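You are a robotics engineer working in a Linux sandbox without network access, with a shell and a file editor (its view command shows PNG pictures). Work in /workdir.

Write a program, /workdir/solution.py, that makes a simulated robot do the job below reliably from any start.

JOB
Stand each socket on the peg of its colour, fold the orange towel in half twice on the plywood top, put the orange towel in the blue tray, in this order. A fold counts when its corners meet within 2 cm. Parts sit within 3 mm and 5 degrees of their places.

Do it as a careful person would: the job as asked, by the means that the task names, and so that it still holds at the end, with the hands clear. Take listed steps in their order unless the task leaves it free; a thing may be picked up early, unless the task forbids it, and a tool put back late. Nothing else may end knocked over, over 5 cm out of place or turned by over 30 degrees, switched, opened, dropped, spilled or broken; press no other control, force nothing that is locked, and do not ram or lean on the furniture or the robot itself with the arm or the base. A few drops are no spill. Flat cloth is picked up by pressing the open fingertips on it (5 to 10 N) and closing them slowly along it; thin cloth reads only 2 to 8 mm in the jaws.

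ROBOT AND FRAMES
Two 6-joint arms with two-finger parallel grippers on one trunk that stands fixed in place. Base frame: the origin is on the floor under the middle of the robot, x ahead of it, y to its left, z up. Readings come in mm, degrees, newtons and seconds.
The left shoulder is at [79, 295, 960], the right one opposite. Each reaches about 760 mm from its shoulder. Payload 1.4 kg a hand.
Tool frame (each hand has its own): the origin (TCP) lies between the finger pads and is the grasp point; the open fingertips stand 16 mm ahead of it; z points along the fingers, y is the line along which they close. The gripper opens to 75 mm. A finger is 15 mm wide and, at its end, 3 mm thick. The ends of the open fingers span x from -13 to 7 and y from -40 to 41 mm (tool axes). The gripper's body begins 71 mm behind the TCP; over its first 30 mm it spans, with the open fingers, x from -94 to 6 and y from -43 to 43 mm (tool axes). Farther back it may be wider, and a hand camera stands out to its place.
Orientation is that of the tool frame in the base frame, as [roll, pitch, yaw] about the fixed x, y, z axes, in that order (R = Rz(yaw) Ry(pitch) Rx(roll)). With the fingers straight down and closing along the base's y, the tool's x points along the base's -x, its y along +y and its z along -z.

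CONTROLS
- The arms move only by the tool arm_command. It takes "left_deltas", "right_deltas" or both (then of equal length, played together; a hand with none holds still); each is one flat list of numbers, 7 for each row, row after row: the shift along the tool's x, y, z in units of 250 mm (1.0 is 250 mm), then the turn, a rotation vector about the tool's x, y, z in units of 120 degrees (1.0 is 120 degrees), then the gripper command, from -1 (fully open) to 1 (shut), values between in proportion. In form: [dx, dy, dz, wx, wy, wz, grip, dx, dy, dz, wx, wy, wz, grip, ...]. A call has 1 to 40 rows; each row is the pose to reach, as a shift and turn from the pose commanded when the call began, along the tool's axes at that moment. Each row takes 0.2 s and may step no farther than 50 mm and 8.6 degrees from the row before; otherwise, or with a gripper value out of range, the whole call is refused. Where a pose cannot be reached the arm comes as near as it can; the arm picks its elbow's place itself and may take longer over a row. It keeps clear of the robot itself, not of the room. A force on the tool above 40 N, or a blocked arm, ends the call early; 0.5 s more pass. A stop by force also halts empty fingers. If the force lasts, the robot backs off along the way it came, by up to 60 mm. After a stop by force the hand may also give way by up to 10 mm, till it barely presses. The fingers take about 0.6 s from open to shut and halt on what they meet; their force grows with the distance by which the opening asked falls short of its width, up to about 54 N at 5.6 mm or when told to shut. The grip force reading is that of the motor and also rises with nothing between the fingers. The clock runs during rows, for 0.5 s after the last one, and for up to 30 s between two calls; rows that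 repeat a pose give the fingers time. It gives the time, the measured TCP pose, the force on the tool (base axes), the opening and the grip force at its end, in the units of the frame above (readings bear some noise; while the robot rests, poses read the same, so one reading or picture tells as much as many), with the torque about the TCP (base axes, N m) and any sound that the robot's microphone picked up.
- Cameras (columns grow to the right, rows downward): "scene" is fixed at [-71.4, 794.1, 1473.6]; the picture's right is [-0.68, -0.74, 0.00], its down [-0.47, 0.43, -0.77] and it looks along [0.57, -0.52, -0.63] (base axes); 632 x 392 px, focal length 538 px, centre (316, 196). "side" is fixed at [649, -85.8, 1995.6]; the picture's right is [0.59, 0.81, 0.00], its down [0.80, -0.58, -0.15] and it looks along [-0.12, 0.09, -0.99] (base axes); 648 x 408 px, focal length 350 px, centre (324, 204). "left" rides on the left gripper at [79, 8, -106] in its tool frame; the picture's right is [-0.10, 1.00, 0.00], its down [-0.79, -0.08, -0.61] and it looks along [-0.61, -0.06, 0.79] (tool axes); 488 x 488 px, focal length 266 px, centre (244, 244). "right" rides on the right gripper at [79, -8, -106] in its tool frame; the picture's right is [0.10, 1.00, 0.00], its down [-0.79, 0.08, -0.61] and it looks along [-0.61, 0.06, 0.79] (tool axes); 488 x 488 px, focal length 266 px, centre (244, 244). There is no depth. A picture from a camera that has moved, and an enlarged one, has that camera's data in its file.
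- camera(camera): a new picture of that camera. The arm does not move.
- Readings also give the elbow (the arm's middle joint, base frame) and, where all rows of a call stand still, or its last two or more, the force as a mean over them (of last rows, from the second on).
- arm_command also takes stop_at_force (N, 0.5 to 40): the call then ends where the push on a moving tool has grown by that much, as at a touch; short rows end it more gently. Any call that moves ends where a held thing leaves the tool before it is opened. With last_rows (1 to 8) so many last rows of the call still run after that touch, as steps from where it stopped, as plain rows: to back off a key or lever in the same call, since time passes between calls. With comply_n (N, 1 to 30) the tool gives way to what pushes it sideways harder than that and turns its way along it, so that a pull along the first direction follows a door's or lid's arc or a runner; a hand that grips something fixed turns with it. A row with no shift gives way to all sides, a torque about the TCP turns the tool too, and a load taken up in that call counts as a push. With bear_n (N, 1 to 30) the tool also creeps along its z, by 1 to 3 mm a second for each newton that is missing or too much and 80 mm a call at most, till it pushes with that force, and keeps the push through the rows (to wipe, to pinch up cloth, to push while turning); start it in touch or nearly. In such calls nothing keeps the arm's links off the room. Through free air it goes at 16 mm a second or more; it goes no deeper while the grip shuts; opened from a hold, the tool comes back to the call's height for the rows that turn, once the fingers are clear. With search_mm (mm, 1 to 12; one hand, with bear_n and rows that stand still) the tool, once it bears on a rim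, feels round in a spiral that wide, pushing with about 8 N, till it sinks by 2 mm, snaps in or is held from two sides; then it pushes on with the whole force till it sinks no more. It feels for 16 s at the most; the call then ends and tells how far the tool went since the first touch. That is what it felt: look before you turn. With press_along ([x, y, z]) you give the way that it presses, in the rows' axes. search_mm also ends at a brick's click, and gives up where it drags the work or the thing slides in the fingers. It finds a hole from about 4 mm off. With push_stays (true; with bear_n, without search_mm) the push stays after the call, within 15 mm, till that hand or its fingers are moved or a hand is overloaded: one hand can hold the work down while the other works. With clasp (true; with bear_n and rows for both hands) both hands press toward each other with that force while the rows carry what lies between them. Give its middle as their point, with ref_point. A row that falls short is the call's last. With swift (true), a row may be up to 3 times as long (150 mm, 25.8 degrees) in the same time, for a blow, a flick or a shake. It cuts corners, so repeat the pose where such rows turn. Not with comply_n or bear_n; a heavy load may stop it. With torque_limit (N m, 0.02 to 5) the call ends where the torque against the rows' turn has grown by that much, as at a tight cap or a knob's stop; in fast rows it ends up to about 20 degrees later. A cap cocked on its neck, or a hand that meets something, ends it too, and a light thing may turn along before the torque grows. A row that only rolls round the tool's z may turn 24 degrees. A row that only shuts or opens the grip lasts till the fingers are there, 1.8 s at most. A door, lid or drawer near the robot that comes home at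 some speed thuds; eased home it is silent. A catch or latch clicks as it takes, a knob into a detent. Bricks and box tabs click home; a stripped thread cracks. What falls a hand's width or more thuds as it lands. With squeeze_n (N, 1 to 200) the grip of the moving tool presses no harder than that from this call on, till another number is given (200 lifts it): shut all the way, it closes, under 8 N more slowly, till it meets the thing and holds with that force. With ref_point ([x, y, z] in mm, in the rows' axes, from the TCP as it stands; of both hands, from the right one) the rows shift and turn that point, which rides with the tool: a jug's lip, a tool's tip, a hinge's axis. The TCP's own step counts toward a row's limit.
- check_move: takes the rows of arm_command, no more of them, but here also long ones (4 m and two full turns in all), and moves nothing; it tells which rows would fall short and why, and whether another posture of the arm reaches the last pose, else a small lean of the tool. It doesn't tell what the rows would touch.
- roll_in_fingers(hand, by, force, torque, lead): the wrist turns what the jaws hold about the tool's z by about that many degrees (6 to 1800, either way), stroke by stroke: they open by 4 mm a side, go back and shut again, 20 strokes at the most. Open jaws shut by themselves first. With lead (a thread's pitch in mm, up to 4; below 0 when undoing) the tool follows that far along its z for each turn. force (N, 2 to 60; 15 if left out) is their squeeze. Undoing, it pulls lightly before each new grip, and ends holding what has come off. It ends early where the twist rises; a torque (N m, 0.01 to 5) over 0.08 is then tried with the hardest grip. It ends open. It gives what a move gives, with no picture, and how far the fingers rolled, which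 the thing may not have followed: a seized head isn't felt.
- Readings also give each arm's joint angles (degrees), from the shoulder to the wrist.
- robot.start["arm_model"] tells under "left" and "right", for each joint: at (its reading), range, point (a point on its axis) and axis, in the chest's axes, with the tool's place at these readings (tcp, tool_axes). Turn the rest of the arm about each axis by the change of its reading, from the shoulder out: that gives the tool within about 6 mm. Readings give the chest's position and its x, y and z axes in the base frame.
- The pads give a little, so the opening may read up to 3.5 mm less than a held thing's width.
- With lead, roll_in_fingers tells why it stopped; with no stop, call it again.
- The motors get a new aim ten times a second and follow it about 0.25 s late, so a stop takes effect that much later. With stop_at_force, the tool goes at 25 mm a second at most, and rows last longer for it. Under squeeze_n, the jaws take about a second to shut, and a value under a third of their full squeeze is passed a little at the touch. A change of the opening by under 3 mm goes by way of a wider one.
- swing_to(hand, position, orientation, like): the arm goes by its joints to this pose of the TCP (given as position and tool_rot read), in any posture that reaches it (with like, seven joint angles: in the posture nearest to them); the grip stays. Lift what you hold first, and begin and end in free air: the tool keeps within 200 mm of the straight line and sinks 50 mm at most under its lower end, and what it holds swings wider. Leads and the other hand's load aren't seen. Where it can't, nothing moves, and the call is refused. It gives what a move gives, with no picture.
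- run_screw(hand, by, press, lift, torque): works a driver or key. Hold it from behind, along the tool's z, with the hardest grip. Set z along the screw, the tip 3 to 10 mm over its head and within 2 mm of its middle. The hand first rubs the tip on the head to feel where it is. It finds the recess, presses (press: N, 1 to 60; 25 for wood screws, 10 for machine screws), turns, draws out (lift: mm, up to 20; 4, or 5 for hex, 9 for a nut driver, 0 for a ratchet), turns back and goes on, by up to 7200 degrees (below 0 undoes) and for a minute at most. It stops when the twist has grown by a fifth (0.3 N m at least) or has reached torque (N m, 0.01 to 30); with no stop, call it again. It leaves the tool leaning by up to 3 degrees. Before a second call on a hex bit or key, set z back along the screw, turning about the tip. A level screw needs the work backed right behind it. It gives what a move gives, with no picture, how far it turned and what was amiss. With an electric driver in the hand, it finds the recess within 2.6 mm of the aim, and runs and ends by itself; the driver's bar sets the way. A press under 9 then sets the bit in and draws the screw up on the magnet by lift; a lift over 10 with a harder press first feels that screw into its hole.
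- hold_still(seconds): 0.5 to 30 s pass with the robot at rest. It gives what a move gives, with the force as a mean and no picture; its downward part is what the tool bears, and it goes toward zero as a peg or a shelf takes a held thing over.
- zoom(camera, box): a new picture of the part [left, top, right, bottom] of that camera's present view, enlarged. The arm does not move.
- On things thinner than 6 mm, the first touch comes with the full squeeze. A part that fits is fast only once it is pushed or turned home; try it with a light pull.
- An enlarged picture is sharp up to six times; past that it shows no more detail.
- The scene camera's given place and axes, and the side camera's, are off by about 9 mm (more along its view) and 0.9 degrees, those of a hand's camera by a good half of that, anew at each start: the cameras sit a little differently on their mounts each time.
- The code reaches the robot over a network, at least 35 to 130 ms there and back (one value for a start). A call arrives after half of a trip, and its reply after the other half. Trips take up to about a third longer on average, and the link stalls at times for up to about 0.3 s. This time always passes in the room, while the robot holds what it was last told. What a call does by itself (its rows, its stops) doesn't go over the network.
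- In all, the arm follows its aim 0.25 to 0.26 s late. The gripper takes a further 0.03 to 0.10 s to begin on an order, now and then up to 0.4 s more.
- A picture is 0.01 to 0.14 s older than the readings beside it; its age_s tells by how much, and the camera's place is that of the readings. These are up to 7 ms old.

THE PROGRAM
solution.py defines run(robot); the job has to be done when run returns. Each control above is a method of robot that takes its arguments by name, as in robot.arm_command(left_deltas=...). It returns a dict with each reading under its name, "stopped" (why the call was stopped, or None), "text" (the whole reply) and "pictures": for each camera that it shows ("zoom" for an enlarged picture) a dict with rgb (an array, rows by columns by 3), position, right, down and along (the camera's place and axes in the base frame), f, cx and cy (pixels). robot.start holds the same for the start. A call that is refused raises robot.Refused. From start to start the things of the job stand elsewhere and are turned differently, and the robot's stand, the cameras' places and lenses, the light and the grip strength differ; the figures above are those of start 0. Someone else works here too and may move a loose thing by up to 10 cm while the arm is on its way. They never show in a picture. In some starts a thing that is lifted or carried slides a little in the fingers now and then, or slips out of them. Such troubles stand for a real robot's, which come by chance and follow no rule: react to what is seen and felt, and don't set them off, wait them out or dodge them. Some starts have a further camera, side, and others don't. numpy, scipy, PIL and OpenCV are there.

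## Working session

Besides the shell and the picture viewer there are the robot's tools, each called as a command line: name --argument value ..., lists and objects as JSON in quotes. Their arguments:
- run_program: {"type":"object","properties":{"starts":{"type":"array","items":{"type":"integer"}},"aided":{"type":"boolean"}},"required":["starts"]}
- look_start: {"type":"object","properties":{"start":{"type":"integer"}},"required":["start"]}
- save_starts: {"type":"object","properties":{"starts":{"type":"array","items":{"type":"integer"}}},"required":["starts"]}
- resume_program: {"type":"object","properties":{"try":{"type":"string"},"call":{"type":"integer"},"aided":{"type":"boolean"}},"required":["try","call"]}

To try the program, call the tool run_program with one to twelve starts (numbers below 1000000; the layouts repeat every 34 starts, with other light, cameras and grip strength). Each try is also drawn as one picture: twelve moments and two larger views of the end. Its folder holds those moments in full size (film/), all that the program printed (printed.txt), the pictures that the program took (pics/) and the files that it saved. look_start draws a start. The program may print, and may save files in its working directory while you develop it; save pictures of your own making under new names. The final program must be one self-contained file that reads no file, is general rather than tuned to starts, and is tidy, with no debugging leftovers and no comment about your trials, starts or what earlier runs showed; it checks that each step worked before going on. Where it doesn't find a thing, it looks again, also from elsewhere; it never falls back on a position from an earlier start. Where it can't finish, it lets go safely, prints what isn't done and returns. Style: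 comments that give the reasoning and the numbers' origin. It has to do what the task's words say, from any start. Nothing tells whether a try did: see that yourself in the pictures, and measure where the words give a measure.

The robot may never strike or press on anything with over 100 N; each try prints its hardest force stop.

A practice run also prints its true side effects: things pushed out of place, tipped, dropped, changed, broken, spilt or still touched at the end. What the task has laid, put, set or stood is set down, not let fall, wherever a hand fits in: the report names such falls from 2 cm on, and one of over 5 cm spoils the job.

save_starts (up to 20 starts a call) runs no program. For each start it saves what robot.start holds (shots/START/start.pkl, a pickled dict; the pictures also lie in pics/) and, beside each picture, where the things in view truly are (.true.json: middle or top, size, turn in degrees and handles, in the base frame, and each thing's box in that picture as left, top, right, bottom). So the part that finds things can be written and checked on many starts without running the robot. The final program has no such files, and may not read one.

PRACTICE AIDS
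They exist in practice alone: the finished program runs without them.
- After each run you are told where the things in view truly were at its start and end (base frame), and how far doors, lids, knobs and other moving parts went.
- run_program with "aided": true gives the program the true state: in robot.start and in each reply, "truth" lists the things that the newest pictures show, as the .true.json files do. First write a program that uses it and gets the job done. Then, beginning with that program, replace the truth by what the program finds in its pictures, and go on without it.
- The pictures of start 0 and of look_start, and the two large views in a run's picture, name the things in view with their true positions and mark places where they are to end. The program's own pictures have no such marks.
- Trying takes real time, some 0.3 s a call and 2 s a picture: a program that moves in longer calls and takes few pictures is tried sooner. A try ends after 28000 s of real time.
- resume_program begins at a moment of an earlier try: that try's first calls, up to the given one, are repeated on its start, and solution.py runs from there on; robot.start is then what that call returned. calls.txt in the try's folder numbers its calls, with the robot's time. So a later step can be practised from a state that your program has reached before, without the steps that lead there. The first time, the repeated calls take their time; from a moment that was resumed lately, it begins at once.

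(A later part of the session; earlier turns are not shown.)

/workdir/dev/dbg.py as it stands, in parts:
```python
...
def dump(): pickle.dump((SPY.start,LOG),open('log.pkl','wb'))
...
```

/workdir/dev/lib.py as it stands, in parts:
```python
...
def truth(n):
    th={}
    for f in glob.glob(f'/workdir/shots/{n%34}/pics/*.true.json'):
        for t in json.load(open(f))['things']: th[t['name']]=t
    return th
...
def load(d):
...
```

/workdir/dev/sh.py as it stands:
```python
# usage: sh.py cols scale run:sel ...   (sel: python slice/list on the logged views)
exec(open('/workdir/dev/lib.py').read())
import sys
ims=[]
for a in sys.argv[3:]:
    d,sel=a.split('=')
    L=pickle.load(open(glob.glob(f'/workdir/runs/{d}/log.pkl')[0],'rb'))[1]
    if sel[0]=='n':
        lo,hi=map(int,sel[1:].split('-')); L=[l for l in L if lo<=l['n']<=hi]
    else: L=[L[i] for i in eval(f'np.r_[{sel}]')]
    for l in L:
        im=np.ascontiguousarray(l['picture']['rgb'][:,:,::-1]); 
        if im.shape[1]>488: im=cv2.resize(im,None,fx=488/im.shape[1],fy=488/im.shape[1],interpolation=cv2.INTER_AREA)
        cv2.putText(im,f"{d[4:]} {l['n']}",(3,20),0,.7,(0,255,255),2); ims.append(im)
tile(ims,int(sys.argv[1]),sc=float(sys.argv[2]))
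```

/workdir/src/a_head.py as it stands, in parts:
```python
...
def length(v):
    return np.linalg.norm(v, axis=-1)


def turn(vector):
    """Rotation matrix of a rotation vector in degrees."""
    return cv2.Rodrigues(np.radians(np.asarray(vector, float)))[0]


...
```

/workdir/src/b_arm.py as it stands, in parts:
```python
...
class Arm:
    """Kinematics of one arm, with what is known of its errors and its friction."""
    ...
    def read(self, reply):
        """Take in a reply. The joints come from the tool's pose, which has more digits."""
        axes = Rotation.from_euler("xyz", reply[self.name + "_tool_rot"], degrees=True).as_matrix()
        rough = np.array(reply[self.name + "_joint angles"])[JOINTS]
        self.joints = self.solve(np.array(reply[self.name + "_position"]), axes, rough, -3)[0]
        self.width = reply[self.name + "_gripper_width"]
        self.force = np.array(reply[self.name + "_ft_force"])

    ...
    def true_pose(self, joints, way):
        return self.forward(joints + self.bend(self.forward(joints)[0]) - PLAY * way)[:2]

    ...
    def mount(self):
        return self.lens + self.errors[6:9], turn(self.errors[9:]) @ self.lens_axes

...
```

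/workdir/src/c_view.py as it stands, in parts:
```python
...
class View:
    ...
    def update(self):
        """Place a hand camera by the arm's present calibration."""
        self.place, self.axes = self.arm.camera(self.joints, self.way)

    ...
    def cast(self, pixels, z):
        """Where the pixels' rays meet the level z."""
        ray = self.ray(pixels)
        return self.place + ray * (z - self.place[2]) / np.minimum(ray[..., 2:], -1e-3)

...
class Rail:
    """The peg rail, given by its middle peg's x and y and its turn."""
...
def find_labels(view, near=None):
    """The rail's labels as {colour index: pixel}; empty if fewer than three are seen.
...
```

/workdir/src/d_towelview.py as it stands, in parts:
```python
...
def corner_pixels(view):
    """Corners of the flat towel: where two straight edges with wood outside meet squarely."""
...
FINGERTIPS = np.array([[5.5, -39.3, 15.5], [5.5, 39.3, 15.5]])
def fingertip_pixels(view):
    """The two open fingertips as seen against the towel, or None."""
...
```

```bash
cd /workdir && cat > dev/c5.py <<'E'
exec(open('/workdir/dev/lib.py').read())
D=[]
for d in sorted(glob.glob('runs/00[789]*')+glob.glob('runs/010*')):
  d=d[5:]; start,arms,VV=load(d); tr=truth(int(d.split('start')[1])); C=np.array(tr['orange towel']['own_corners']); T=tr['plywood top']['top']; rail=Rail([T[0]-25.6,T[1]+342,0])
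  for name,arm in arms.items():
    V=[v for v in VV if v.arm is arm]
    if not V: continue
    arm.errors=np.zeros(12); V[0].update(); tips=fingertip_pixels(V[0]); S=[]
    if d<'010':
        for v in V[1:8]:
            px=[p for p in corner_pixels(v) if length(C-v.cast(p,736)).min()<90]
            if px: S.append((v.joints,v.way,v.f,np.array([C[length(C-v.cast(p,736)).argmin()] for p in px]),np.array(px)-v.centre))
    else:
        for v in V[1:]:
            l=find_labels(v) if v.f<400 else {}
            if l and not any(abs(v.joints-s[0]).max()<1 for s in S): S.append((v.joints,v.way,v.f,rail.labels[list(l)],np.array(list(l.values()))-v.centre))
    D.append((d,name,start,(V[0].f,tips-V[0].centre),S))
pickle.dump(D,open('dev/cal.pkl','wb'))
E
python3 dev/c5.py; cat > dev/c6.py <<'E'
exec(open('/workdir/dev/lib.py').read())
import sys
D=pickle.load(open('dev/cal.pkl','rb'))
cam=[7,4,7,.35,.35,.35]; e=1e-3
M={'joints':[3]*6+cam+[e]*9,'wrist+tool':[.3]*3+[3]*3+cam+[15]*3+[e]*6,'wrist+base':[.3]*3+[3]*3+cam+[e]*3+[15]*3+[e]*3,'toolrot':[.3]*6+cam+[e]*6+[4]*3}
for d,name,start,tips,S in D:
    if not(d>'010' or (d[4:],name) in(('start22','left'),('start24','right'),('start32','right'),('start4','left'),('start10','left'))): continue
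    arm=Arm(start,name); print(d,name,len(S))
    def cam_(v,q,w):
        arm.errors=v[:12]; p,R=arm.true_pose(q,w); p=p+R@v[12:15]+v[15:18]; R=R@turn(v[18:21]); l,A=arm.mount(); return p+R@l,R@A
    def mis(v,s,n=0):
        p,A=cam_(v,s[0]+n,s[1]); L=(s[3]-p)@A; return (L[:,:2]/L[:,2:]*s[2]-s[4]).ravel()
    W=[]; z=np.zeros(21)
    for s in S:
        ch=np.array([mis(z,s,.12*k)-mis(z,s) for k in np.eye(6)]); a,b=np.linalg.eigh(ch.T@ch+.25*np.eye(len(ch.T))); W.append(b/np.sqrt(a)@b.T)
    for m,sp in M.items():
        def res(u):
            v=u*sp; r=[w@mis(v,s) for w,s in zip(W,S)]; l,A=arm.mount(); L=(FINGERTIPS-l)@A
            return np.concatenate(r+[(L[:,:2]/L[:,2:]-tips[1]/tips[0]).ravel()*400,u])
        r=least_squares(res,z,loss='soft_l1',f_scale=3,max_nfev=12); v=r.x*sp; print('   %-11s %5.1f'%(m,r.cost),v[:6].round(1),v[12:].round(1)[np.array(sp[12:])>.1])
E
python3 dev/c6.py
```

```text
007_start22 left 5
   joints       14.3 [-0.4  2.4 -2.4  2.9  1.2 -1.8] []
   wrist+tool   20.5 [-0.3  0.4 -0.1  2.   1.4 -1.6] [-4.  -0.5  4.4]
   wrist+base   11.3 [ 0.1  0.1  0.1  2.7  1.2 -1.4] [10.3 -2.4 -3.4]
   toolrot      37.1 [-0.8  0.8  0.2  0.9  0.8 -0.1] [-0.4 -0.1  2.2]
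008_start24 right 7
   joints       34.3 [ 0.9  2.5 -2.6  2.6  1.8 -2. ] []
   wrist+tool   44.0 [ 0.3  0.4 -0.7  1.9  1.6 -2.8] [-2.2  5.1  4.6]
   wrist+base   14.7 [ 0.2 -0.2 -0.1  2.7  1.6 -2.7] [10.4  6.7 -3.4]
   toolrot      59.8 [ 0.1  0.6 -0.3  0.8  0.8  0.1] [ 0.6  0.6 -3.2]
009_start10 left 7
   joints       20.6 [-0.   2.2 -2.3  2.6  1.4 -2.6] []
   wrist+tool   30.7 [-0.1  0.4 -0.4  1.7  1.3 -2.7] [-2.   0.   4.5]
   wrist+base   11.4 [ 0.2  0.   0.1  2.6  1.3 -2.4] [ 9.8 -3.8 -2.8]
   toolrot      46.6 [-0.5  0.7 -0.1  0.9  0.9 -0.2] [-0.2  0.7  2.9]
009_start22 left 5
   joints       11.3 [-0.4  2.6 -3.1  3.7  1.3 -1.8] []
   wrist+tool   18.3 [-0.2  0.4 -0.1  2.1  1.6 -1.5] [-4.5 -2.6  2.1]
   wrist+base    8.8 [ 0.   0.   0.   3.   1.1 -1.4] [10.9 -2.3 -3.1]
   toolrot      34.3 [-1.   0.7  0.3  0.9  0.7 -0. ] [-0.2  0.2  2.3]
009_start24 right 7
   joints      113.7 [ 1.2  2.5 -2.5  2.3  2.  -1.9] []
   wrist+tool  128.8 [ 0.5  0.6 -0.7  1.2  1.7 -2.7] [-0.5  4.2  1.9]
   wrist+base  110.7 [ 0.3  0.2 -0.   2.   1.9 -2.7] [ 8.2  6.7 -0.6]
   toolrot     138.2 [ 0.3  0.6 -0.2  0.5  1.   0.1] [ 0.2  0.9 -3.1]
009_start32 right 7
   joints       21.1 [ 0.9 -2.4  2.7 -3.5  0.5 -0.2] []
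   wrist+tool   35.7 [ 0.4 -0.3  0.7 -2.4 -0.  -0.7] [-0.6  1.5 -3.1]
   wrist+base   13.2 [-0.1 -0.1  0.  -3.2  0.6 -0.9] [-12.6   2.    0.7]
   toolrot      45.9 [ 0.5 -0.4  0.1 -1.4 -0.1  0.1] [ 0.6 -0.4 -0.6]
009_start4 left 7
   joints       13.4 [ 0.7 -2.6  3.  -3.4  0.4  0.6] []
   wrist+tool   24.1 [ 0.6 -0.3  0.3 -1.9  0.2  0.9] [ 2.1  1.2 -5.6]
   wrist+base    7.5 [-0.1 -0.1  0.  -3.5  0.3 -0.2] [-15.3  -0.8   1.1]
   toolrot      32.7 [ 0.4 -0.5 -0.1 -0.9  0.  -0.1] [ 0.1 -1.  -0.8]
010_start11 left 15
   joints       56.8 [ 0.2  0.2 -0.2  1.6 -0.8 -2.1] []
   wrist+tool   48.5 [ 0.1 -0.1 -0.1  1.8 -0.9 -2.2] [-2.6 -0.7  3.6]
   wrist+base   13.0 [-0.3  0.1  0.5  1.8 -0.7 -2.6] [10.1 -2.2  1.6]
   toolrot      67.1 [ 0.1  0.   0.1  1.2 -0.5 -0.1] [ 0.4 -0.1  2. ]
010_start13 left 20
   joints      156.3 [-0.7  1.  -1.4  3.8 -0.6  0.3] []
   wrist+tool  145.3 [-0.7  0.1 -0.6  3.7 -0.5  0.3] [-5.1 -0.5  7.8]
   wrist+base   25.8 [-0.2  0.2  0.6  4.1 -0.5  0.7] [20.4  0.6  1.1]
   toolrot     188.3 [-0.6  0.3 -0.3  2.9 -0.4  0. ] [-0.1  0.3 -0.4]
010_start17 left 16
   joints       13.2 [ 0.1 -0.4  0.4 -0.3  0.1  0.2] []
   wrist+tool   11.8 [ 0.1  0.1  0.1 -0.3  0.1  0.2] [-0.8  0.4 -2.9]
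   wrist+base   12.0 [ 0.   0.2  0.2 -0.4  0.1  0.1] [ 0.4 -0.3  4. ]
   toolrot      13.3 [ 0.1 -0.2  0.1 -0.   0.  -0. ] [-0.1 -0.4 -0.2]
010_start6 left 14
   joints       21.3 [-0.7 -0.8  1.2 -1.1 -0.9  4.8] []
   wrist+tool   20.7 [-0.6  0.2  0.2 -0.8 -0.8  4.9] [ 0.2  0.5 -4.8]
   wrist+base   20.0 [-0.3  0.1  0.2 -1.  -0.9  5.1] [-3.3  3.6  3.3]
   toolrot      27.3 [-0.1 -0.2  0.1 -0.3 -0.1  0.2] [ 1.1  0.3 -5.1]
010_start9 left 19
   joints       27.7 [ 1.1 -0.1  0.3  0.1  1.8 -1.7] []
   wrist+tool   31.2 [ 0.8  0.1  0.1  0.2  1.6 -2. ] [-0.5 -1.3 -1.4]
   wrist+base   22.6 [ 0.4  0.2  0.3 -0.1  1.9 -2.3] [ 2.3 -5.8  3. ]
   toolrot      36.4 [ 0.5 -0.1  0.1  0.3  0.9  0. ] [-1.  -0.3  2.3]
```

```bash
cd /workdir && cat > /tmp/a.py <<'E'
import pickle
L=pickle.load(open('runs/004_start0/log.pkl','rb'))
s=set()
for t,r,c in L:
    if t.startswith('move'):
        x=r['text'].split('\n')[0]
        if x not in s: s.add(x); print(r['text'] if len(s)==1 else x)
E
python3 /tmp/a.py | head -40; cat dev/k4.py | head -50; sed -n 55,66p runs/010_start11/calls.txt; python3 dev/sh.py 4 .8 010_start11=n57-64 010_start13=n71-78
```

```text
t: 1.8
left_position: [465.6, 329.5, 903.4]
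left_tool_rot: [179.7, 9.5, -180.0]
left_ft_force: [-1.1, -1.0, 0.1]
left_torque: [0.03, 0.09, 0.07]
left_gripper_width: 74.9
left_grip_force: 0.1
left_joint angles: [-3.9, 32.2, 0.0, 79.7, 58.6, 89.7, -3.8]
left_elbow: [219.9, 311.1, 1183.0]
right_position: [274.7, -25.8, 959.2]
right_tool_rot: [179.9, 1.1, -179.8]
right_ft_force: [0.8, -0.3, 0.2]
right_torque: [0.01, -0.01, 0.0]
right_gripper_width: 74.9
right_grip_force: 0.1
right_joint angles: [47.0, 22.5, 0.0, 82.0, 74.6, 90.7, 46.8]
right_elbow: [143.1, -211.3, 1204.0]
left joints allow a turn about the tool's z of: [110.0, -120.0]
chest position: [0.1, -0.0, 960.0]
chest axes: [[1.0, 0.0, 0.0], [0.0, 1.0, 0.0], [0.0, 0.0, 1.0]]
t: 3.2
t: 4.7
t: 7.0
t: 8.7
t: 11.9
t: 14.0
t: 15.9
t: 18.5
t: 20.4
t: 21.9
t: 22.7
t: 23.5
t: 24.3
t: 25.0
t: 25.8
t: 26.6
t: 27.3
t: 28.1
t: 28.9
t: 29.7
from lib import *
for d in ['../runs/004_start0']+sorted(glob.glob('../runs/005_*'))[:3]:
  n=int(d.split('start')[1]); s=pickle.load(open(f'../shots/{n}/start.pkl','rb')); a=Arm(s,'left'); A=[];B=[]
  for t,r,c in pickle.load(open(d+'/log.pkl','rb')):
    if t.startswith('move'):
        a.read(r); e=np.radians(a.joints-a.solve(*c['left'],a.joints)[0]); J=a.forward(a.joints)[2]; J[:3]*=180/np.pi/1000
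        M=np.linalg.inv(J.T); w=np.array([1,1,1,25,25,25])
        A.append(np.hstack([M*e,M])*w[:,None]); B.append(np.r_[r['left_ft_force'],r['left_torque']]*w)
  A=np.vstack(A);B=np.concatenate(B); x=np.linalg.lstsq(A,B,rcond=None)[0]; print(x,(A@x-B).reshape(-1,6).std(0))
55 57.6 s camera
56 59.3 s arm_command
57 59.3 s zoom
58 60.1 s arm_command
59 60.9 s arm_command
60 61.6 s arm_command
61 62.4 s arm_command
62 63.1 s arm_command
63 64.7 s arm_command
64 64.8 s zoom
65 67.7 s arm_command
66 70.2 s arm_command
```

View /workdir/view/a.png

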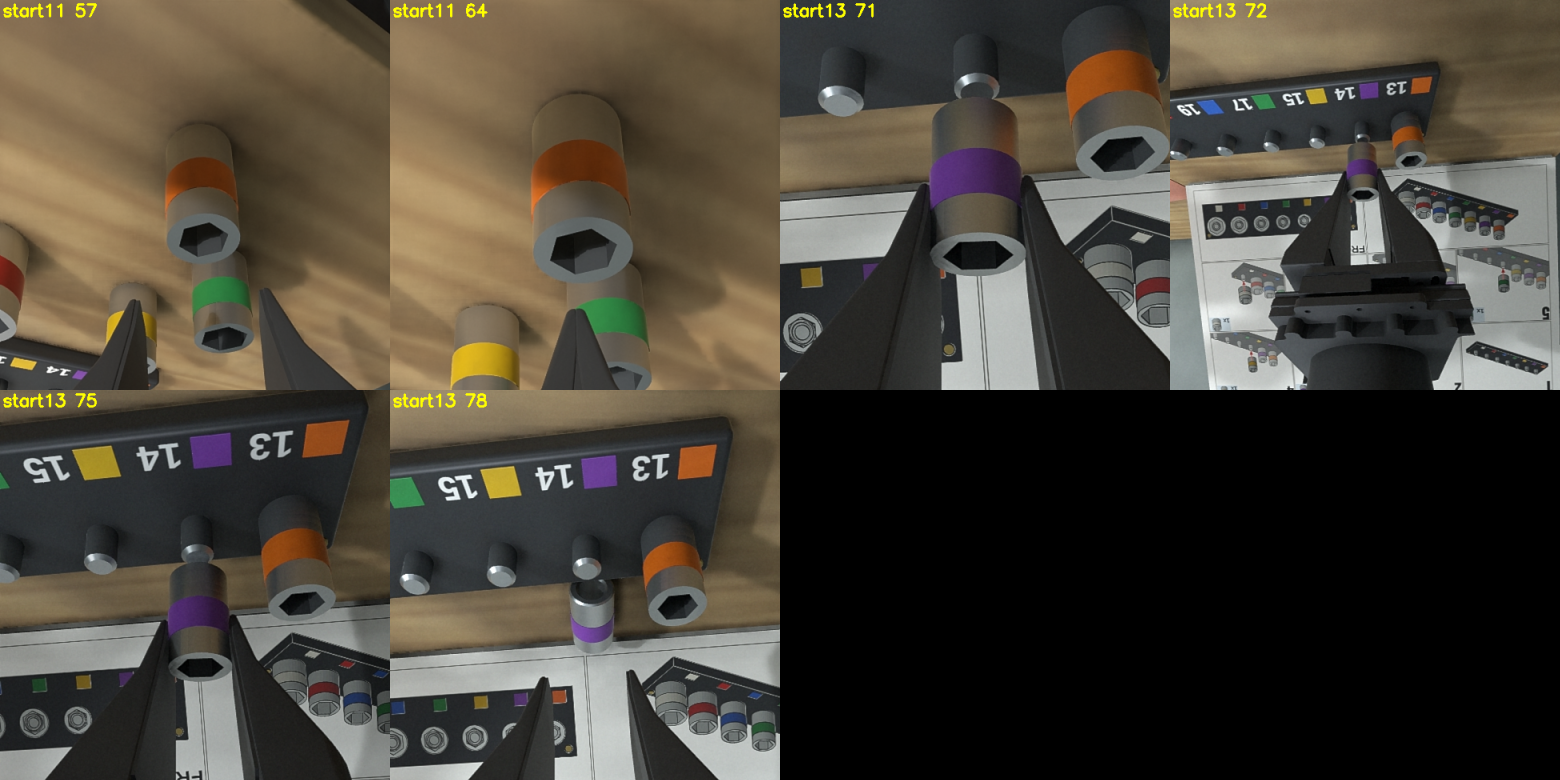

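```bash
cd /workdir && ls . src dev runs && wc -l src/*.py dev/*.py && cat src/a_head.py src/b_arm.py
```

```text
.:
__pycache__
dev
pics
runs
shots
solution.py
src
start0
view

dev:
ba.pkl
ba.py
ba2.py
ba3.py
base.py
c1.py
c2.py
c3.py
c4.py
c5.py
c6.py
cal.pkl
dbg.py
e1.py
e2.py
e3.py
e4.py
e5.py
e6.py
e7.py
e8.py
ed.py
f1.py
g.pkl
k1.py
k2.py
k3.py
k4.py
k5.py
lib.py
mk.sh
mont.py
offs.pkl
sh.py
summ.py
t1.py
t2.py
tile.py
v1.py
v2.py
vis.py

runs:
003_start0
004_start0
005_start1
005_start16
005_start20
005_start3
005_start7
005_start9
006_start1
007_start18
007_start22
007_start3
008_start14
008_start16
008_start22
008_start24
008_start28
008_start7
009_start10
009_start17
009_start18
009_start22
009_start24
009_start32
009_start4
009_start7
010_start11
010_start13
010_start17
010_start6
010_start9

src:
a_head.py
b_arm.py
c_view.py
d_towelview.py
e_rig.py
f_survey.py
g_cloth.py
h_sockets.py
   60 src/a_head.py
   97 src/b_arm.py
  282 src/c_view.py
  100 src/d_towelview.py
  214 src/e_rig.py
  103 src/f_survey.py
   34 src/g_cloth.py
  124 src/h_sockets.py
   88 dev/ba.py
   59 dev/ba2.py
   13 dev/ba3.py
   65 dev/base.py
   19 dev/c1.py
   11 dev/c2.py
   13 dev/c3.py
   24 dev/c4.py
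   18 dev/c5.py
   20 dev/c6.py
   40 dev/dbg.py
   25 dev/e1.py
   15 dev/e2.py
   27 dev/e3.py
   24 dev/e4.py
   57 dev/e5.py
   29 dev/e6.py
   72 dev/e7.py
    9 dev/e8.py
    7 dev/ed.py
   24 dev/f1.py
   14 dev/k1.py
    9 dev/k2.py
   11 dev/k3.py
    9 dev/k4.py
   12 dev/k5.py
   35 dev/lib.py
   10 dev/mont.py
   15 dev/sh.py
   13 dev/summ.py
   10 dev/t1.py
   10 dev/t2.py
   11 dev/tile.py
   16 dev/v1.py
    6 dev/v2.py
   49 dev/vis.py
 1903 total
"""Stand seven sockets on their pegs, fold a towel twice and lay it in a tray."""
import cv2
import numpy as np
from scipy.optimize import least_squares
from scipy.spatial.transform import Rotation

TABLE = 735.0
COLOURS = ("orange", "purple", "yellow", "green", "blue", "red", "white")
HUE = {"orange": (22, 8, .62), "purple": (280, 28, .33), "yellow": (46, 9, .62),
       "green": (125, 40, .3), "blue": (223, 20, .33), "red": (2, 10, .55)}
RADIUS = np.array([10.9, 10.9, 11.4, 12.2, 13.6, 15.3, 16.7])
HEIGHT = 38.0
BAND = (16.0, 28.3)
RAIL_TOP = TABLE + 12.3
PEG_TOP = RAIL_TOP + 15
PEG_Y = np.array([106.8, 72.6, 37.0, 0.0, -38.4, -78.2, -119.4])
LABEL_FROM_PEG = np.array([-31.5, 8.0])
LABEL_HALF = 6.1

X, Y, Z = np.eye(3)


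class Trouble(Exception):
    """A step cannot be finished."""


def unit(v):
    return v / (np.linalg.norm(v, axis=-1, keepdims=True) + 1e-12)


def length(v):
    return np.linalg.norm(v, axis=-1)


def turn(vector):
    """Rotation matrix of a rotation vector in degrees."""
    return cv2.Rodrigues(np.radians(np.asarray(vector, float)))[0]


def turn_vector(matrix):
    return Rotation.from_matrix(matrix).as_rotvec(degrees=True)


def bearing(v):
    return np.degrees(np.arctan2(v[1], v[0]))


def wrap(angle, period=360):
    return (angle + period / 2) % period - period / 2


def at_height(point, z):
    return np.array([point[0], point[1], z], float)


def hand_axes(heading, lean, roll=0):
    """Tool axes: fingers down, leaning forward along `heading`, rolled about themselves."""
    return turn(heading * Z) @ turn((180 - lean) * Y) @ turn(roll * Z)


# ---------------------------------------------------------------- one arm

JOINTS = [0, 1, 3, 4, 5, 6]             # the third of the seven readings is a dummy
# Degrees per joint. FRICTION is how far a moving joint trails its command (a first guess,
# learnt on the way); PLAY is how far the link then trails the motor's reading.
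FRICTION = np.array([.2, .85, .65, .7, .52, .45])
PLAY = np.array([.14, 0, 0, 0, .06, .06])
SAG = np.array([0, .0014, 0, 0, 0, 0])  # degrees per mm of reach: the shoulder bends unread
STIFFNESS = np.array([1.4, 1.4, 1.4, .6, .18, .18])     # N m per degree off the aim


class Arm:
    """Kinematics of one arm, with what is known of its errors and its friction."""

    def __init__(self, start, name):
        self.name, self.side = name, 1 if name == "left" else -1
        model, chest = start["arm_model"][name], np.array(start["chest position"])
        self.zero, self.limits, points, axes = (
            np.array(model[key])[JOINTS] for key in ("at", "range", "point", "axis"))
        self.points, self.axes = points + chest, unit(axes)
        self.base = self.points[0]
        self.tcp = np.array(model["tcp"]) + chest
        self.tool = Rotation.from_matrix(np.array(model["tool_axes"]).T).as_matrix()
        picture = start["pictures"][name]
        self.lens = self.tool.T @ (picture["position"] - self.tcp)
        self.lens_axes = self.tool.T @ np.array([picture[k] for k in ("right", "down", "along")]).T
        self.errors = np.zeros(12)      # joint offsets, then the camera's shift and turn on its mount
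        self.friction = FRICTION.copy()
        self.way = np.zeros(6)          # from -1 to 1: against which side friction holds
        self.grip = -1.0
        self.read(start)
        self.aim = self.joints.copy()

    def read(self, reply):
        """Take in a reply. The joints come from the tool's pose, which has more digits."""
        axes = Rotation.from_euler("xyz", reply[self.name + "_tool_rot"], degrees=True).as_matrix()
        rough = np.array(reply[self.name + "_joint angles"])[JOINTS]
        self.joints = self.solve(np.array(reply[self.name + "_position"]), axes, rough, -3)[0]
        self.width = reply[self.name + "_gripper_width"]
        self.force = np.array(reply[self.name + "_ft_force"])

    def forward(self, joints):
        """Tool place, tool axes and Jacobian (mm and degrees per degree) of an ideal arm."""
        rotation, shift, points, axes = np.eye(3), np.zeros(3), [], []
        for point, axis, angle in zip(self.points, self.axes, joints - self.zero):
            points.append(rotation @ point + shift)
            axes.append(rotation @ axis)
            rotation = rotation @ turn(axis * angle)
            shift = points[-1] - rotation @ point
        place, axes = rotation @ self.tcp + shift, np.array(axes)
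        return place, rotation @ self.tool, np.vstack([np.radians(np.cross(axes, place - points)).T, axes.T])

    def solve(self, place, axes, joints, margin=0):
        """Joints of an ideal arm for this pose, and whether they reach it."""
        weight = np.array([1, 1, 1, 4, 4, 4])           # a degree counts like 4 mm
        for _ in range(25):
            here, frame, jacobian = self.forward(joints)
            error = np.r_[place - here, turn_vector(axes @ frame.T)] * weight
            if abs(error).max() < .02:
                return joints, True
            jacobian *= weight[:, None]
            step = np.linalg.solve(jacobian.T @ jacobian + .01 * np.eye(6), jacobian.T @ error)
            joints = np.clip(joints + step * min(1, 25 / abs(step).max()),
                             self.limits[:, 0] + margin, self.limits[:, 1] - margin)
        return joints, False

    def true_pose(self, joints, way):
        return self.forward(joints + self.bend(self.forward(joints)[0]) - PLAY * way)[:2]

    def bend(self, place):
        """True joint angles less their readings."""
        return self.errors[:6] + SAG * (length((place - self.base)[:2]) - 400)

    def joints_for(self, place, axes, near=None, margin=1):
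        """The readings at which the tool truly has this pose, and whether it can."""
        bend = self.bend(place)
        if near is None:
            near = np.array([-self.side * bearing(place - self.base), 35, 85, 40, 90, 0])
        joints, reached = self.solve(place, axes, near + bend, -8)
        within = np.clip(joints - bend, self.limits[:, 0] + margin, self.limits[:, 1] - margin)
        return within, reached and np.allclose(within, joints - bend) and within[2] > 3 * margin

    def reaches(self, place, axes):
        return self.joints_for(place, axes, margin=5)[1]

    def pose(self):
        """Where the tool truly is."""
        return self.true_pose(self.joints, self.way)

    def mount(self):
        return self.lens + self.errors[6:9], turn(self.errors[9:]) @ self.lens_axes

    def camera(self, joints, way):
        (place, axes), (lens, lens_axes) = self.true_pose(joints, way), self.mount()
        return place + axes @ lens, axes @ lens_axes
```

```bash
cd /workdir && cat src/c_view.py src/d_towelview.py
```

```text
# ---------------------------------------------------------------- pictures

class View:
    """A picture together with the place and axes of its camera."""

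    def __init__(self, picture, arm=None):
        self.rgb = cv2.GaussianBlur(picture["rgb"].astype(np.float32), (0, 0), 0.7)
        self.hsv = cv2.cvtColor(self.rgb / 255, cv2.COLOR_RGB2HSV)
        self.f = picture["f"]
        self.centre = np.array([picture["cx"], picture["cy"]]) - 0.5   # of pixel middles
        self.size = np.array(self.rgb.shape[1::-1])
        self.place = np.array(picture["position"], float)
        self.axes = np.array([picture[k] for k in ("right", "down", "along")], float).T
        self.arm = arm
        if arm:
            self.joints, self.way = arm.joints.copy(), arm.way.copy()
            self.update()

    def update(self):
        """Place a hand camera by the arm's present calibration."""
        self.place, self.axes = self.arm.camera(self.joints, self.way)

    def project(self, points, pose=None):
        place, axes = pose or (self.place, self.axes)
        local = (np.asarray(points) - place) @ axes
        return local[..., :2] / np.maximum(local[..., 2:], 1) * self.f + self.centre

    def ray(self, pixels):
        flat = (np.asarray(pixels, float) - self.centre) / self.f
        return np.concatenate([flat, np.ones(flat.shape[:-1] + (1,))], -1) @ self.axes.T

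    def cast(self, pixels, z):
        """Where the pixels' rays meet the level z."""
        ray = self.ray(pixels)
        return self.place + ray * (z - self.place[2]) / np.minimum(ray[..., 2:], -1e-3)

    def shows(self, pixels, margin=2):
        return ((pixels > margin) & (pixels < self.size - 1 - margin)).all(-1)

    def sample(self, image, pixels, how=cv2.INTER_LINEAR):
        grid = pixels.reshape(len(pixels), -1, 2).astype(np.float32)
        found = cv2.remap(image, grid, None, how, borderMode=cv2.BORDER_REPLICATE)
        return found.reshape(pixels.shape[:-1] + image.shape[2:])

    def likeness(self, colour):
        """From 0 to 1 for each pixel: how well it matches a band's or label's colour."""
        hue, saturation, value = cv2.split(self.hsv)
        if colour == "white":
            return np.clip((.3 - saturation) / .08, 0, 1) * np.clip((value - .3) / .1, 0, 1)
        middle, spread, least = HUE[colour]
        return (np.clip(2.5 - 2 * np.abs(wrap(hue - middle)) / spread, 0, 1)
                * np.clip(.5 + (saturation - least) / .12, 0, 1) * np.clip((value - .1) / .06, 0, 1))

    def edges(self, points, along, outward, tint, reach):
        """Find a model's edges to a fraction of a pixel.

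        Across each projected edge point, look within `reach` pixels for the steepest
        outward fall of the colour `tint`. Gives pixels, their normals, and which count.
        """
        pixels = self.project(points)
        tangent = unit(self.project(points + .05 * along) - pixels)
        normal = tangent[:, ::-1] * [1, -1]
        normal *= np.sign(((self.project(points + .05 * outward) - pixels) * normal).sum(1))[:, None]
        steps = np.arange(-reach - .5, reach + .51, .25)
        line = pixels[:, None] + steps[:, None] * normal[:, None]
        profile = sum(self.sample(self.rgb, line + side * tangent[:, None], cv2.INTER_CUBIC)
                      for side in (-1, 0, 1)) / 3
        profile = (profile * np.broadcast_to(tint, points.shape)[:, None]).sum(2)
        fall, steps = profile[:, :-4] - profile[:, 4:], steps[2:-2]
        peak = np.argmax(fall * np.exp(-.3 * (steps / reach) ** 2), 1)
        height = fall[np.arange(len(peak)), peak]
        weight = np.clip(fall - .6 * height[:, None], 0, None) * (abs(steps - steps[peak, None]) < 2) + 1e-9
        offset = (weight * steps).sum(1) / weight.sum(1)
        good = (height > 4) & (peak > 0) & (peak < len(steps) - 1) & self.shows(pixels, reach)
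        return pixels + offset[:, None] * normal, normal, good


def robust_fit(residuals, start, prior, scale, rounds=4):
    """Gauss-Newton that gives outliers little say; `prior(x)` is in standard deviations."""
    x = np.array(start, float)
    for _ in range(rounds):
        weight = 1 / (1 + (residuals(x) / scale) ** 2) / scale

        def weighted(v):
            return np.r_[residuals(v) * weight, prior(v)]
        now = weighted(x)
        slope = np.array([(weighted(x + 1e-3 * e) - now) / 1e-3 for e in np.eye(len(x))]).T
        x -= np.linalg.lstsq(slope, now, rcond=None)[0]
    return x


# ---------------------------------------------------------------- the rail

class Rail:
    """The peg rail, given by its middle peg's x and y and its turn."""

    def __init__(self, pose):
        self.pose = np.array(pose, float)
        self.axes = turn(pose[2] * Z)
        self.pegs = at_height(pose, RAIL_TOP) + np.outer(PEG_Y, self.axes[:, 1])
        self.labels = self.pegs + self.axes[:, :2] @ LABEL_FROM_PEG


def label_spots(view):
    """Patches of a label's colour and about its size, with black around them."""
    spots = []
    value = view.hsv[..., 2]
    for index, colour in enumerate(COLOURS[:-1]):       # white is too like the numerals
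        count, patches, stats, middles = cv2.connectedComponentsWithStats(
            (view.likeness(colour) > .5).astype(np.uint8))
        for k in np.flatnonzero(stats[1:count, 4] >= 6) + 1:
            here, right, down = view.cast(middles[k] + [[0, 0], [1, 0], [0, 1]], RAIL_TOP)
            area = stats[k, 4] * length(np.cross(right - here, down - here))
            if 50 < area < 400:
                patch = (patches == k).astype(np.uint8)
                around = cv2.dilate(patch, np.ones((7, 7))) > cv2.dilate(patch, np.ones((3, 3)))
                if np.median(value[around]) < .85 * np.median(value[patch > 0]):
                    spots.append((index, here))
    return spots


def label_middle(view, guess, axes):
    """The pixel at the middle of the square label near `guess`, or None if it is hidden."""
    sides = [(sign * axes[:, k], axes[:, 1 - k]) for k in (0, 1) for sign in (1, -1)]
    outward, along = (np.repeat([side[k] for side in sides], 5, 0) for k in (0, 1))
    outline = LABEL_HALF * (outward + along * np.tile(np.linspace(-.6, .6, 5), 4)[:, None])
    per_mm = view.f / length(guess - view.place)
    fit = np.zeros(5)                   # shift in x and y; growth and shear by blur and camera error

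    def model(v):
        return guess + at_height(v, 0) + outline @ [[1 + v[2], v[4], 0], [v[4], 1 + v[3], 0], Z]
    for reach in (3, 1.5):
        tint = unit(view.sample(view.rgb, view.project([guess + at_height(fit, 0)]))[0])
        found, normal, good = view.edges(model(fit), along, outward, tint, max(2, reach * per_mm))

        def misfit(v):
            return ((view.project(model(v)) - found) * normal).sum(1) * good
        fit = robust_fit(misfit, fit, lambda v: v / [5, 5, .1, .1, .05], reach * per_mm / 3)
    agree = (good & (abs(misfit(fit)) < max(.6, .5 * per_mm))).reshape(4, 5).sum(1)
    if agree.min() >= 2 and agree.sum() >= 14 and abs(fit[2:4]).max() < .27:
        return view.project(guess + at_height(fit, 0))
    return None


def find_labels(view, near=None):
    """The rail's labels as {colour index: pixel}; empty if fewer than three are seen.

    Two patches fix a row; the row that most patches fit, at the true scale, is the
    rail. The leaflet prints the same row smaller, and with no wood in front of it.
    """
    spots = label_spots(view)
    if near:
        spots = [(k, p) for k, p in spots if length(p - near.labels[k]) < 20]
    best, best_score = None, 2
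    for i, first in spots:
        for j, second in spots:
            step = (first - second) / (PEG_Y[i] - PEG_Y[j] + 1e-9)
            if j <= i or not .78 < length(step) < 1.25:
                continue
            row = first + np.outer(PEG_Y - PEG_Y[i], step)
            matched = {k: p for k, p in spots if length(p - row[k]) < 5}
            score = len(matched) - 4 * abs(length(step) - 1)
            if score > best_score and (near or np.median(
                    view.sample(view.hsv, view.project(row + 32 * np.cross(Z, step)))[:, 1]) > .25):
                best, best_score = (row, matched, unit(step)), score
    if best is None:
        return {}
    row, matched, along = best
    axes = np.array([np.cross(along, Z), along, Z]).T
    found = {k: label_middle(view, matched.get(k, row[k]), axes) for k in range(len(COLOURS))}
    found = {k: pixel for k, pixel in found.items() if pixel is not None}
    return found if len(found) >= 3 else {}


def rail_from(view, labels):
    """The rail that puts its labels where this view shows them."""
    points = view.cast(list(labels.values()), RAIL_TOP)
    along, middle = np.polyfit(PEG_Y[list(labels)], points[:, :2], 1)
    yaw = bearing(along) - 90
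    return Rail([*(middle - turn(yaw * Z)[:2, :2] @ LABEL_FROM_PEG), yaw])


# ---------------------------------------------------------------- sockets in pictures

# A socket's flank mirrors the wood, so only its flat end and its band show well. Blue
# less 0.4 red is near zero on wood, towel and dark things, and high on bare steel.
STEEL = np.array([-.4, 0, 1], np.float32)


def spokes(view, foot, axis, angles):
    """Unit vectors round a socket's axis; angle 0 faces the camera."""
    sight = view.place - foot
    facing = unit(sight - (sight * axis).sum(-1, keepdims=True) * axis)
    a = np.radians(angles)[:, None]
    return np.cos(a) * facing[..., None, :] + np.sin(a) * np.cross(axis, facing)[..., None, :]


def flank(view, foot, axis, radius, heights):
    """Pixels on the near side of one or many sockets, at these heights over the foot."""
    around = radius * spokes(view, foot, axis, np.linspace(-50, 50, 7))
    return view.project(np.concatenate(
        [(foot + h * axis)[..., None, :] + around for h in heights], -2))


def ring_scores(view, middle, half, radii):
    """How much each place round `middle` looks like a steel disc's centre, per radius.

    The picture is laid out on the level of `middle` at 1 mm a cell, where the end of a
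    standing socket is a true circle. Gives the cells' places and scores up to 1.
    """
    pad = 19
    xs, ys = (middle[k] + np.arange(-half[k] - pad, half[k] + pad + 1.) for k in (0, 1))
    cells = np.stack(np.meshgrid(xs, ys, [middle[2]]), -1)[:, :, 0]
    pixels = view.project(cells)
    steel = view.sample(view.rgb @ STEEL, pixels)
    inner = np.s_[pad:-pad, pad:-pad]
    size, centre = steel[inner].shape[::-1], (np.array(steel.shape[::-1]) - 1) / 2
    angles = np.linspace(0, 2 * np.pi, 20, endpoint=False)
    scores = []
    for radius in radii:
        falls = [cv2.getRectSubPix(steel, size, tuple(centre + (radius - 1) * way))
                 - cv2.getRectSubPix(steel, size, tuple(centre + (radius + 1.3) * way))
                 for way in np.c_[np.cos(angles), np.sin(angles)]]
        scores.append(np.clip(np.array(falls) / 16, -1, 1).mean(0))
    return cells[inner], np.array(scores) * view.shows(pixels[inner])


def fit_socket(view, index, foot, axis, slack):
    """Fit a socket's end and band to the picture's edges.

    `slack` is how far off the guess may be: mm in x, y and z, degrees about x, y and z.
    Gives the foot, the axis and the share of the edges that agree.
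    """
    radius, pivot = RADIUS[index], foot + 28 * axis
    per_mm = view.f / length(pivot - view.place)
    whole = spokes(view, foot, axis, np.arange(0, 360, 10))
    near = spokes(view, foot, axis, np.arange(-70, 71, 10))
    band, steel = (np.median(view.sample(view.rgb, flank(view, foot, axis, radius, h)), 0)
                   for h in ((21, 26), (12, 34)))
    parts = [(near, BAND[0], -axis, unit(band - steel)), (near, BAND[1], axis, unit(band - steel))]
    for height, out in ((HEIGHT, axis), (0, -axis)):
        if unit(view.place - foot - height * axis) @ out > .12:
            parts.append((whole, height, whole, STEEL))
    points = np.vstack([foot + h * axis + radius * ring for ring, h, _, _ in parts]) - pivot
    along = np.vstack([np.cross(axis, part[0]) for part in parts])
    outward, tint = (np.vstack([np.broadcast_to(part[k], part[0].shape) for part in parts])
                     for k in (2, 3))

    def model(v):
        return pivot + v[:3] + points @ turn(v[3:]).T
    fit = np.zeros(6)
    for reach in (2, 1.2, .8):
        found, normal, good = view.edges(model(fit), along, outward, tint, max(1.75, reach * per_mm))

        def misfit(v):
            return ((view.project(model(v)) - found) * normal).sum(1) * good
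        fit = robust_fit(misfit, fit, lambda v: v / slack, max(.5, reach * per_mm / 3))
    agree = np.mean(good & (abs(misfit(fit)) < max(.7, .35 * per_mm)))
    axis = turn(fit[3:]) @ axis
    return pivot + fit[:3] - 28 * axis, axis, agree


def standing_sockets(view, middle, half):
    """Sockets that stand on the table within `half` of `middle`: {colour index: (foot, score)}."""
    radii = np.array([10.5, 11.5, 13, 14.6, 16])
    cells, scores = ring_scores(view, at_height(middle, TABLE + HEIGHT), half, radii)
    score = scores.max(0).astype(np.float32)
    peaks = (score > .6) & (score == cv2.dilate(score, np.ones((19, 19))))
    likeness = [view.likeness(colour) for colour in COLOURS]
    found = {}
    for row, column in zip(*np.nonzero(peaks)):
        foot, radius = at_height(cells[row, column], TABLE), radii[scores[:, row, column].argmax()]
        band, steel = (flank(view, foot, Z, radius, h) for h in ((22, 25), (10,)))
        match = np.array([view.sample(like, band).mean() - .7 * view.sample(like, steel).mean()
                          for like in likeness]) * (abs(RADIUS - radius) < 2.3)
        index = int(match.argmax())
        merit = score[row, column] * match[index]
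        if match[index] > .4 and view.shows(band).all() and merit > found.get(index, (0, 0))[1]:
            found[index] = foot, merit
    return found


# ---------------------------------------------------------------- towel, tray and fingers in pictures

def cloth_mask(view):
    """Under every light the towel's hue stays below 22 degrees and the wood's above 28."""
    hue, saturation, value = cv2.split(view.hsv)
    return (abs(hue - 15) < 10) & (saturation > .25) & (saturation * value > .13)


def wood_mask(view):
    hue, saturation, value = cv2.split(view.hsv)
    return (abs(hue - 40) < 15) & (saturation > .15) & (saturation * value > .04)


def largest_patch(mask):
    mask = cv2.morphologyEx(mask.astype(np.uint8), cv2.MORPH_OPEN, np.ones((3, 3)))
    outlines = cv2.findContours(mask, cv2.RETR_EXTERNAL, cv2.CHAIN_APPROX_NONE)[0]
    return max(outlines, key=cv2.contourArea)[:, 0].astype(float) if outlines else None


def quadrangle(points):
    """The four points that span the largest area, counter-clockwise."""
    hull = cv2.convexHull(points[:, :2].astype(np.float32))[:, 0].astype(float)
    box = cv2.boxPoints(cv2.minAreaRect(hull.astype(np.float32))).astype(float)
    corners = sorted(box, key=lambda p: bearing(p - box.mean(0)))
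    for k in list(range(4)) * 3:
        chord = corners[(k + 1) % 4] - corners[k - 1]
        corners[k] = hull[np.argmax(hull @ [chord[1], -chord[0]])]
    return np.array([at_height(corner, points[0, 2]) for corner in corners])


CLOTH = np.array([.45, -.8, .35], np.float32)           # high on the towel, near zero on wood


def corner_pixels(view):
    """Corners of the flat towel: where two straight edges with wood outside meet squarely."""
    outline = largest_patch(cloth_mask(view))
    if outline is None:
        return []
    polygon = cv2.approxPolyDP(outline.astype(np.float32), 3, True)[:, 0]
    corners, wood, found = view.cast(polygon, TABLE + 1), wood_mask(view).astype(np.float32), []
    for k, corner in enumerate(corners):
        sides = corners[[(k + 1) % len(corners), k - 1]] - corner
        ways = unit(sides)
        if abs(ways[0] @ ways[1]) > .35 or length(sides).min() < 25:
            continue
        lines = []
        for side, way, inward in zip(sides, ways, ways[::-1]):
            points = corner + np.outer(np.linspace(5, min(70, length(side) - 3), 24), way)
            pixels, normals, good = view.edges(points, way, -inward, CLOTH, 5)
            good &= view.sample(wood, pixels + 3.5 * normals) > .5
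            if good.sum() >= 14:
                dx, dy, x, y = cv2.fitLine(pixels[good].astype(np.float32), cv2.DIST_L1, 0, .01, .01).ravel()
                line = np.array([dy, -dx, dx * y - dy * x])
                if (abs(pixels[good] @ line[:2] + line[2]) < .8).sum() >= 13:
                    lines.append(line)
        if len(lines) == 2:
            crossing = np.cross(*lines)
            found.append(crossing[:2] / crossing[2])
    return found


def corner_near(view, guess, outward, reach=50):
    """The towel's farthest point along `outward` within `reach` of `guess`, or None if
    that point is not backed by bare wood and so may be only where the view ends."""
    outline = largest_patch(cloth_mask(view))
    if outline is None:
        return None
    places = view.cast(outline, guess[2])
    places = places[length(places - guess) < reach]
    if len(places) < 30:
        return None
    corner = places[np.argmax(places @ outward)]
    around = view.project([corner + 7 * turn(angle * Z) @ outward for angle in range(-90, 91, 20)])
    bare = view.sample(wood_mask(view).astype(np.float32), around) * view.shows(around)
    return corner if bare.mean() > .75 else None


FINGERTIPS = np.array([[5.5, -39.3, 15.5], [5.5, 39.3, 15.5]])


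def fingertip_pixels(view):
    """The two open fingertips as seen against the towel, or None."""
    place, axes = view.arm.true_pose(view.joints, view.way)
    warmth, per_mm, found = view.rgb[..., 0] - view.rgb[..., 2], view.f / 145, []
    grid = np.stack(np.meshgrid(np.arange(-13, 13, .15), np.arange(-13, 16, .15)), -1)
    for guess in view.project(place + FINGERTIPS @ axes.T):
        pixels = guess + grid * per_mm
        patch = view.sample(warmth, pixels, cv2.INTER_CUBIC)
        behind = np.percentile(patch, 70)
        outline = largest_patch(patch < behind / 2)
        if behind < 35 or outline is None:
            return None
        top = outline[:, 1].min()
        tip = outline[outline[:, 1] < top + 8, 0]
        if top < 3 or outline[:, 1].max() < len(grid) - 2 or np.ptp(tip) > 45:
            return None
        found.append(pixels[int(top), int(round(tip.mean()))])
    return np.array(found)
```

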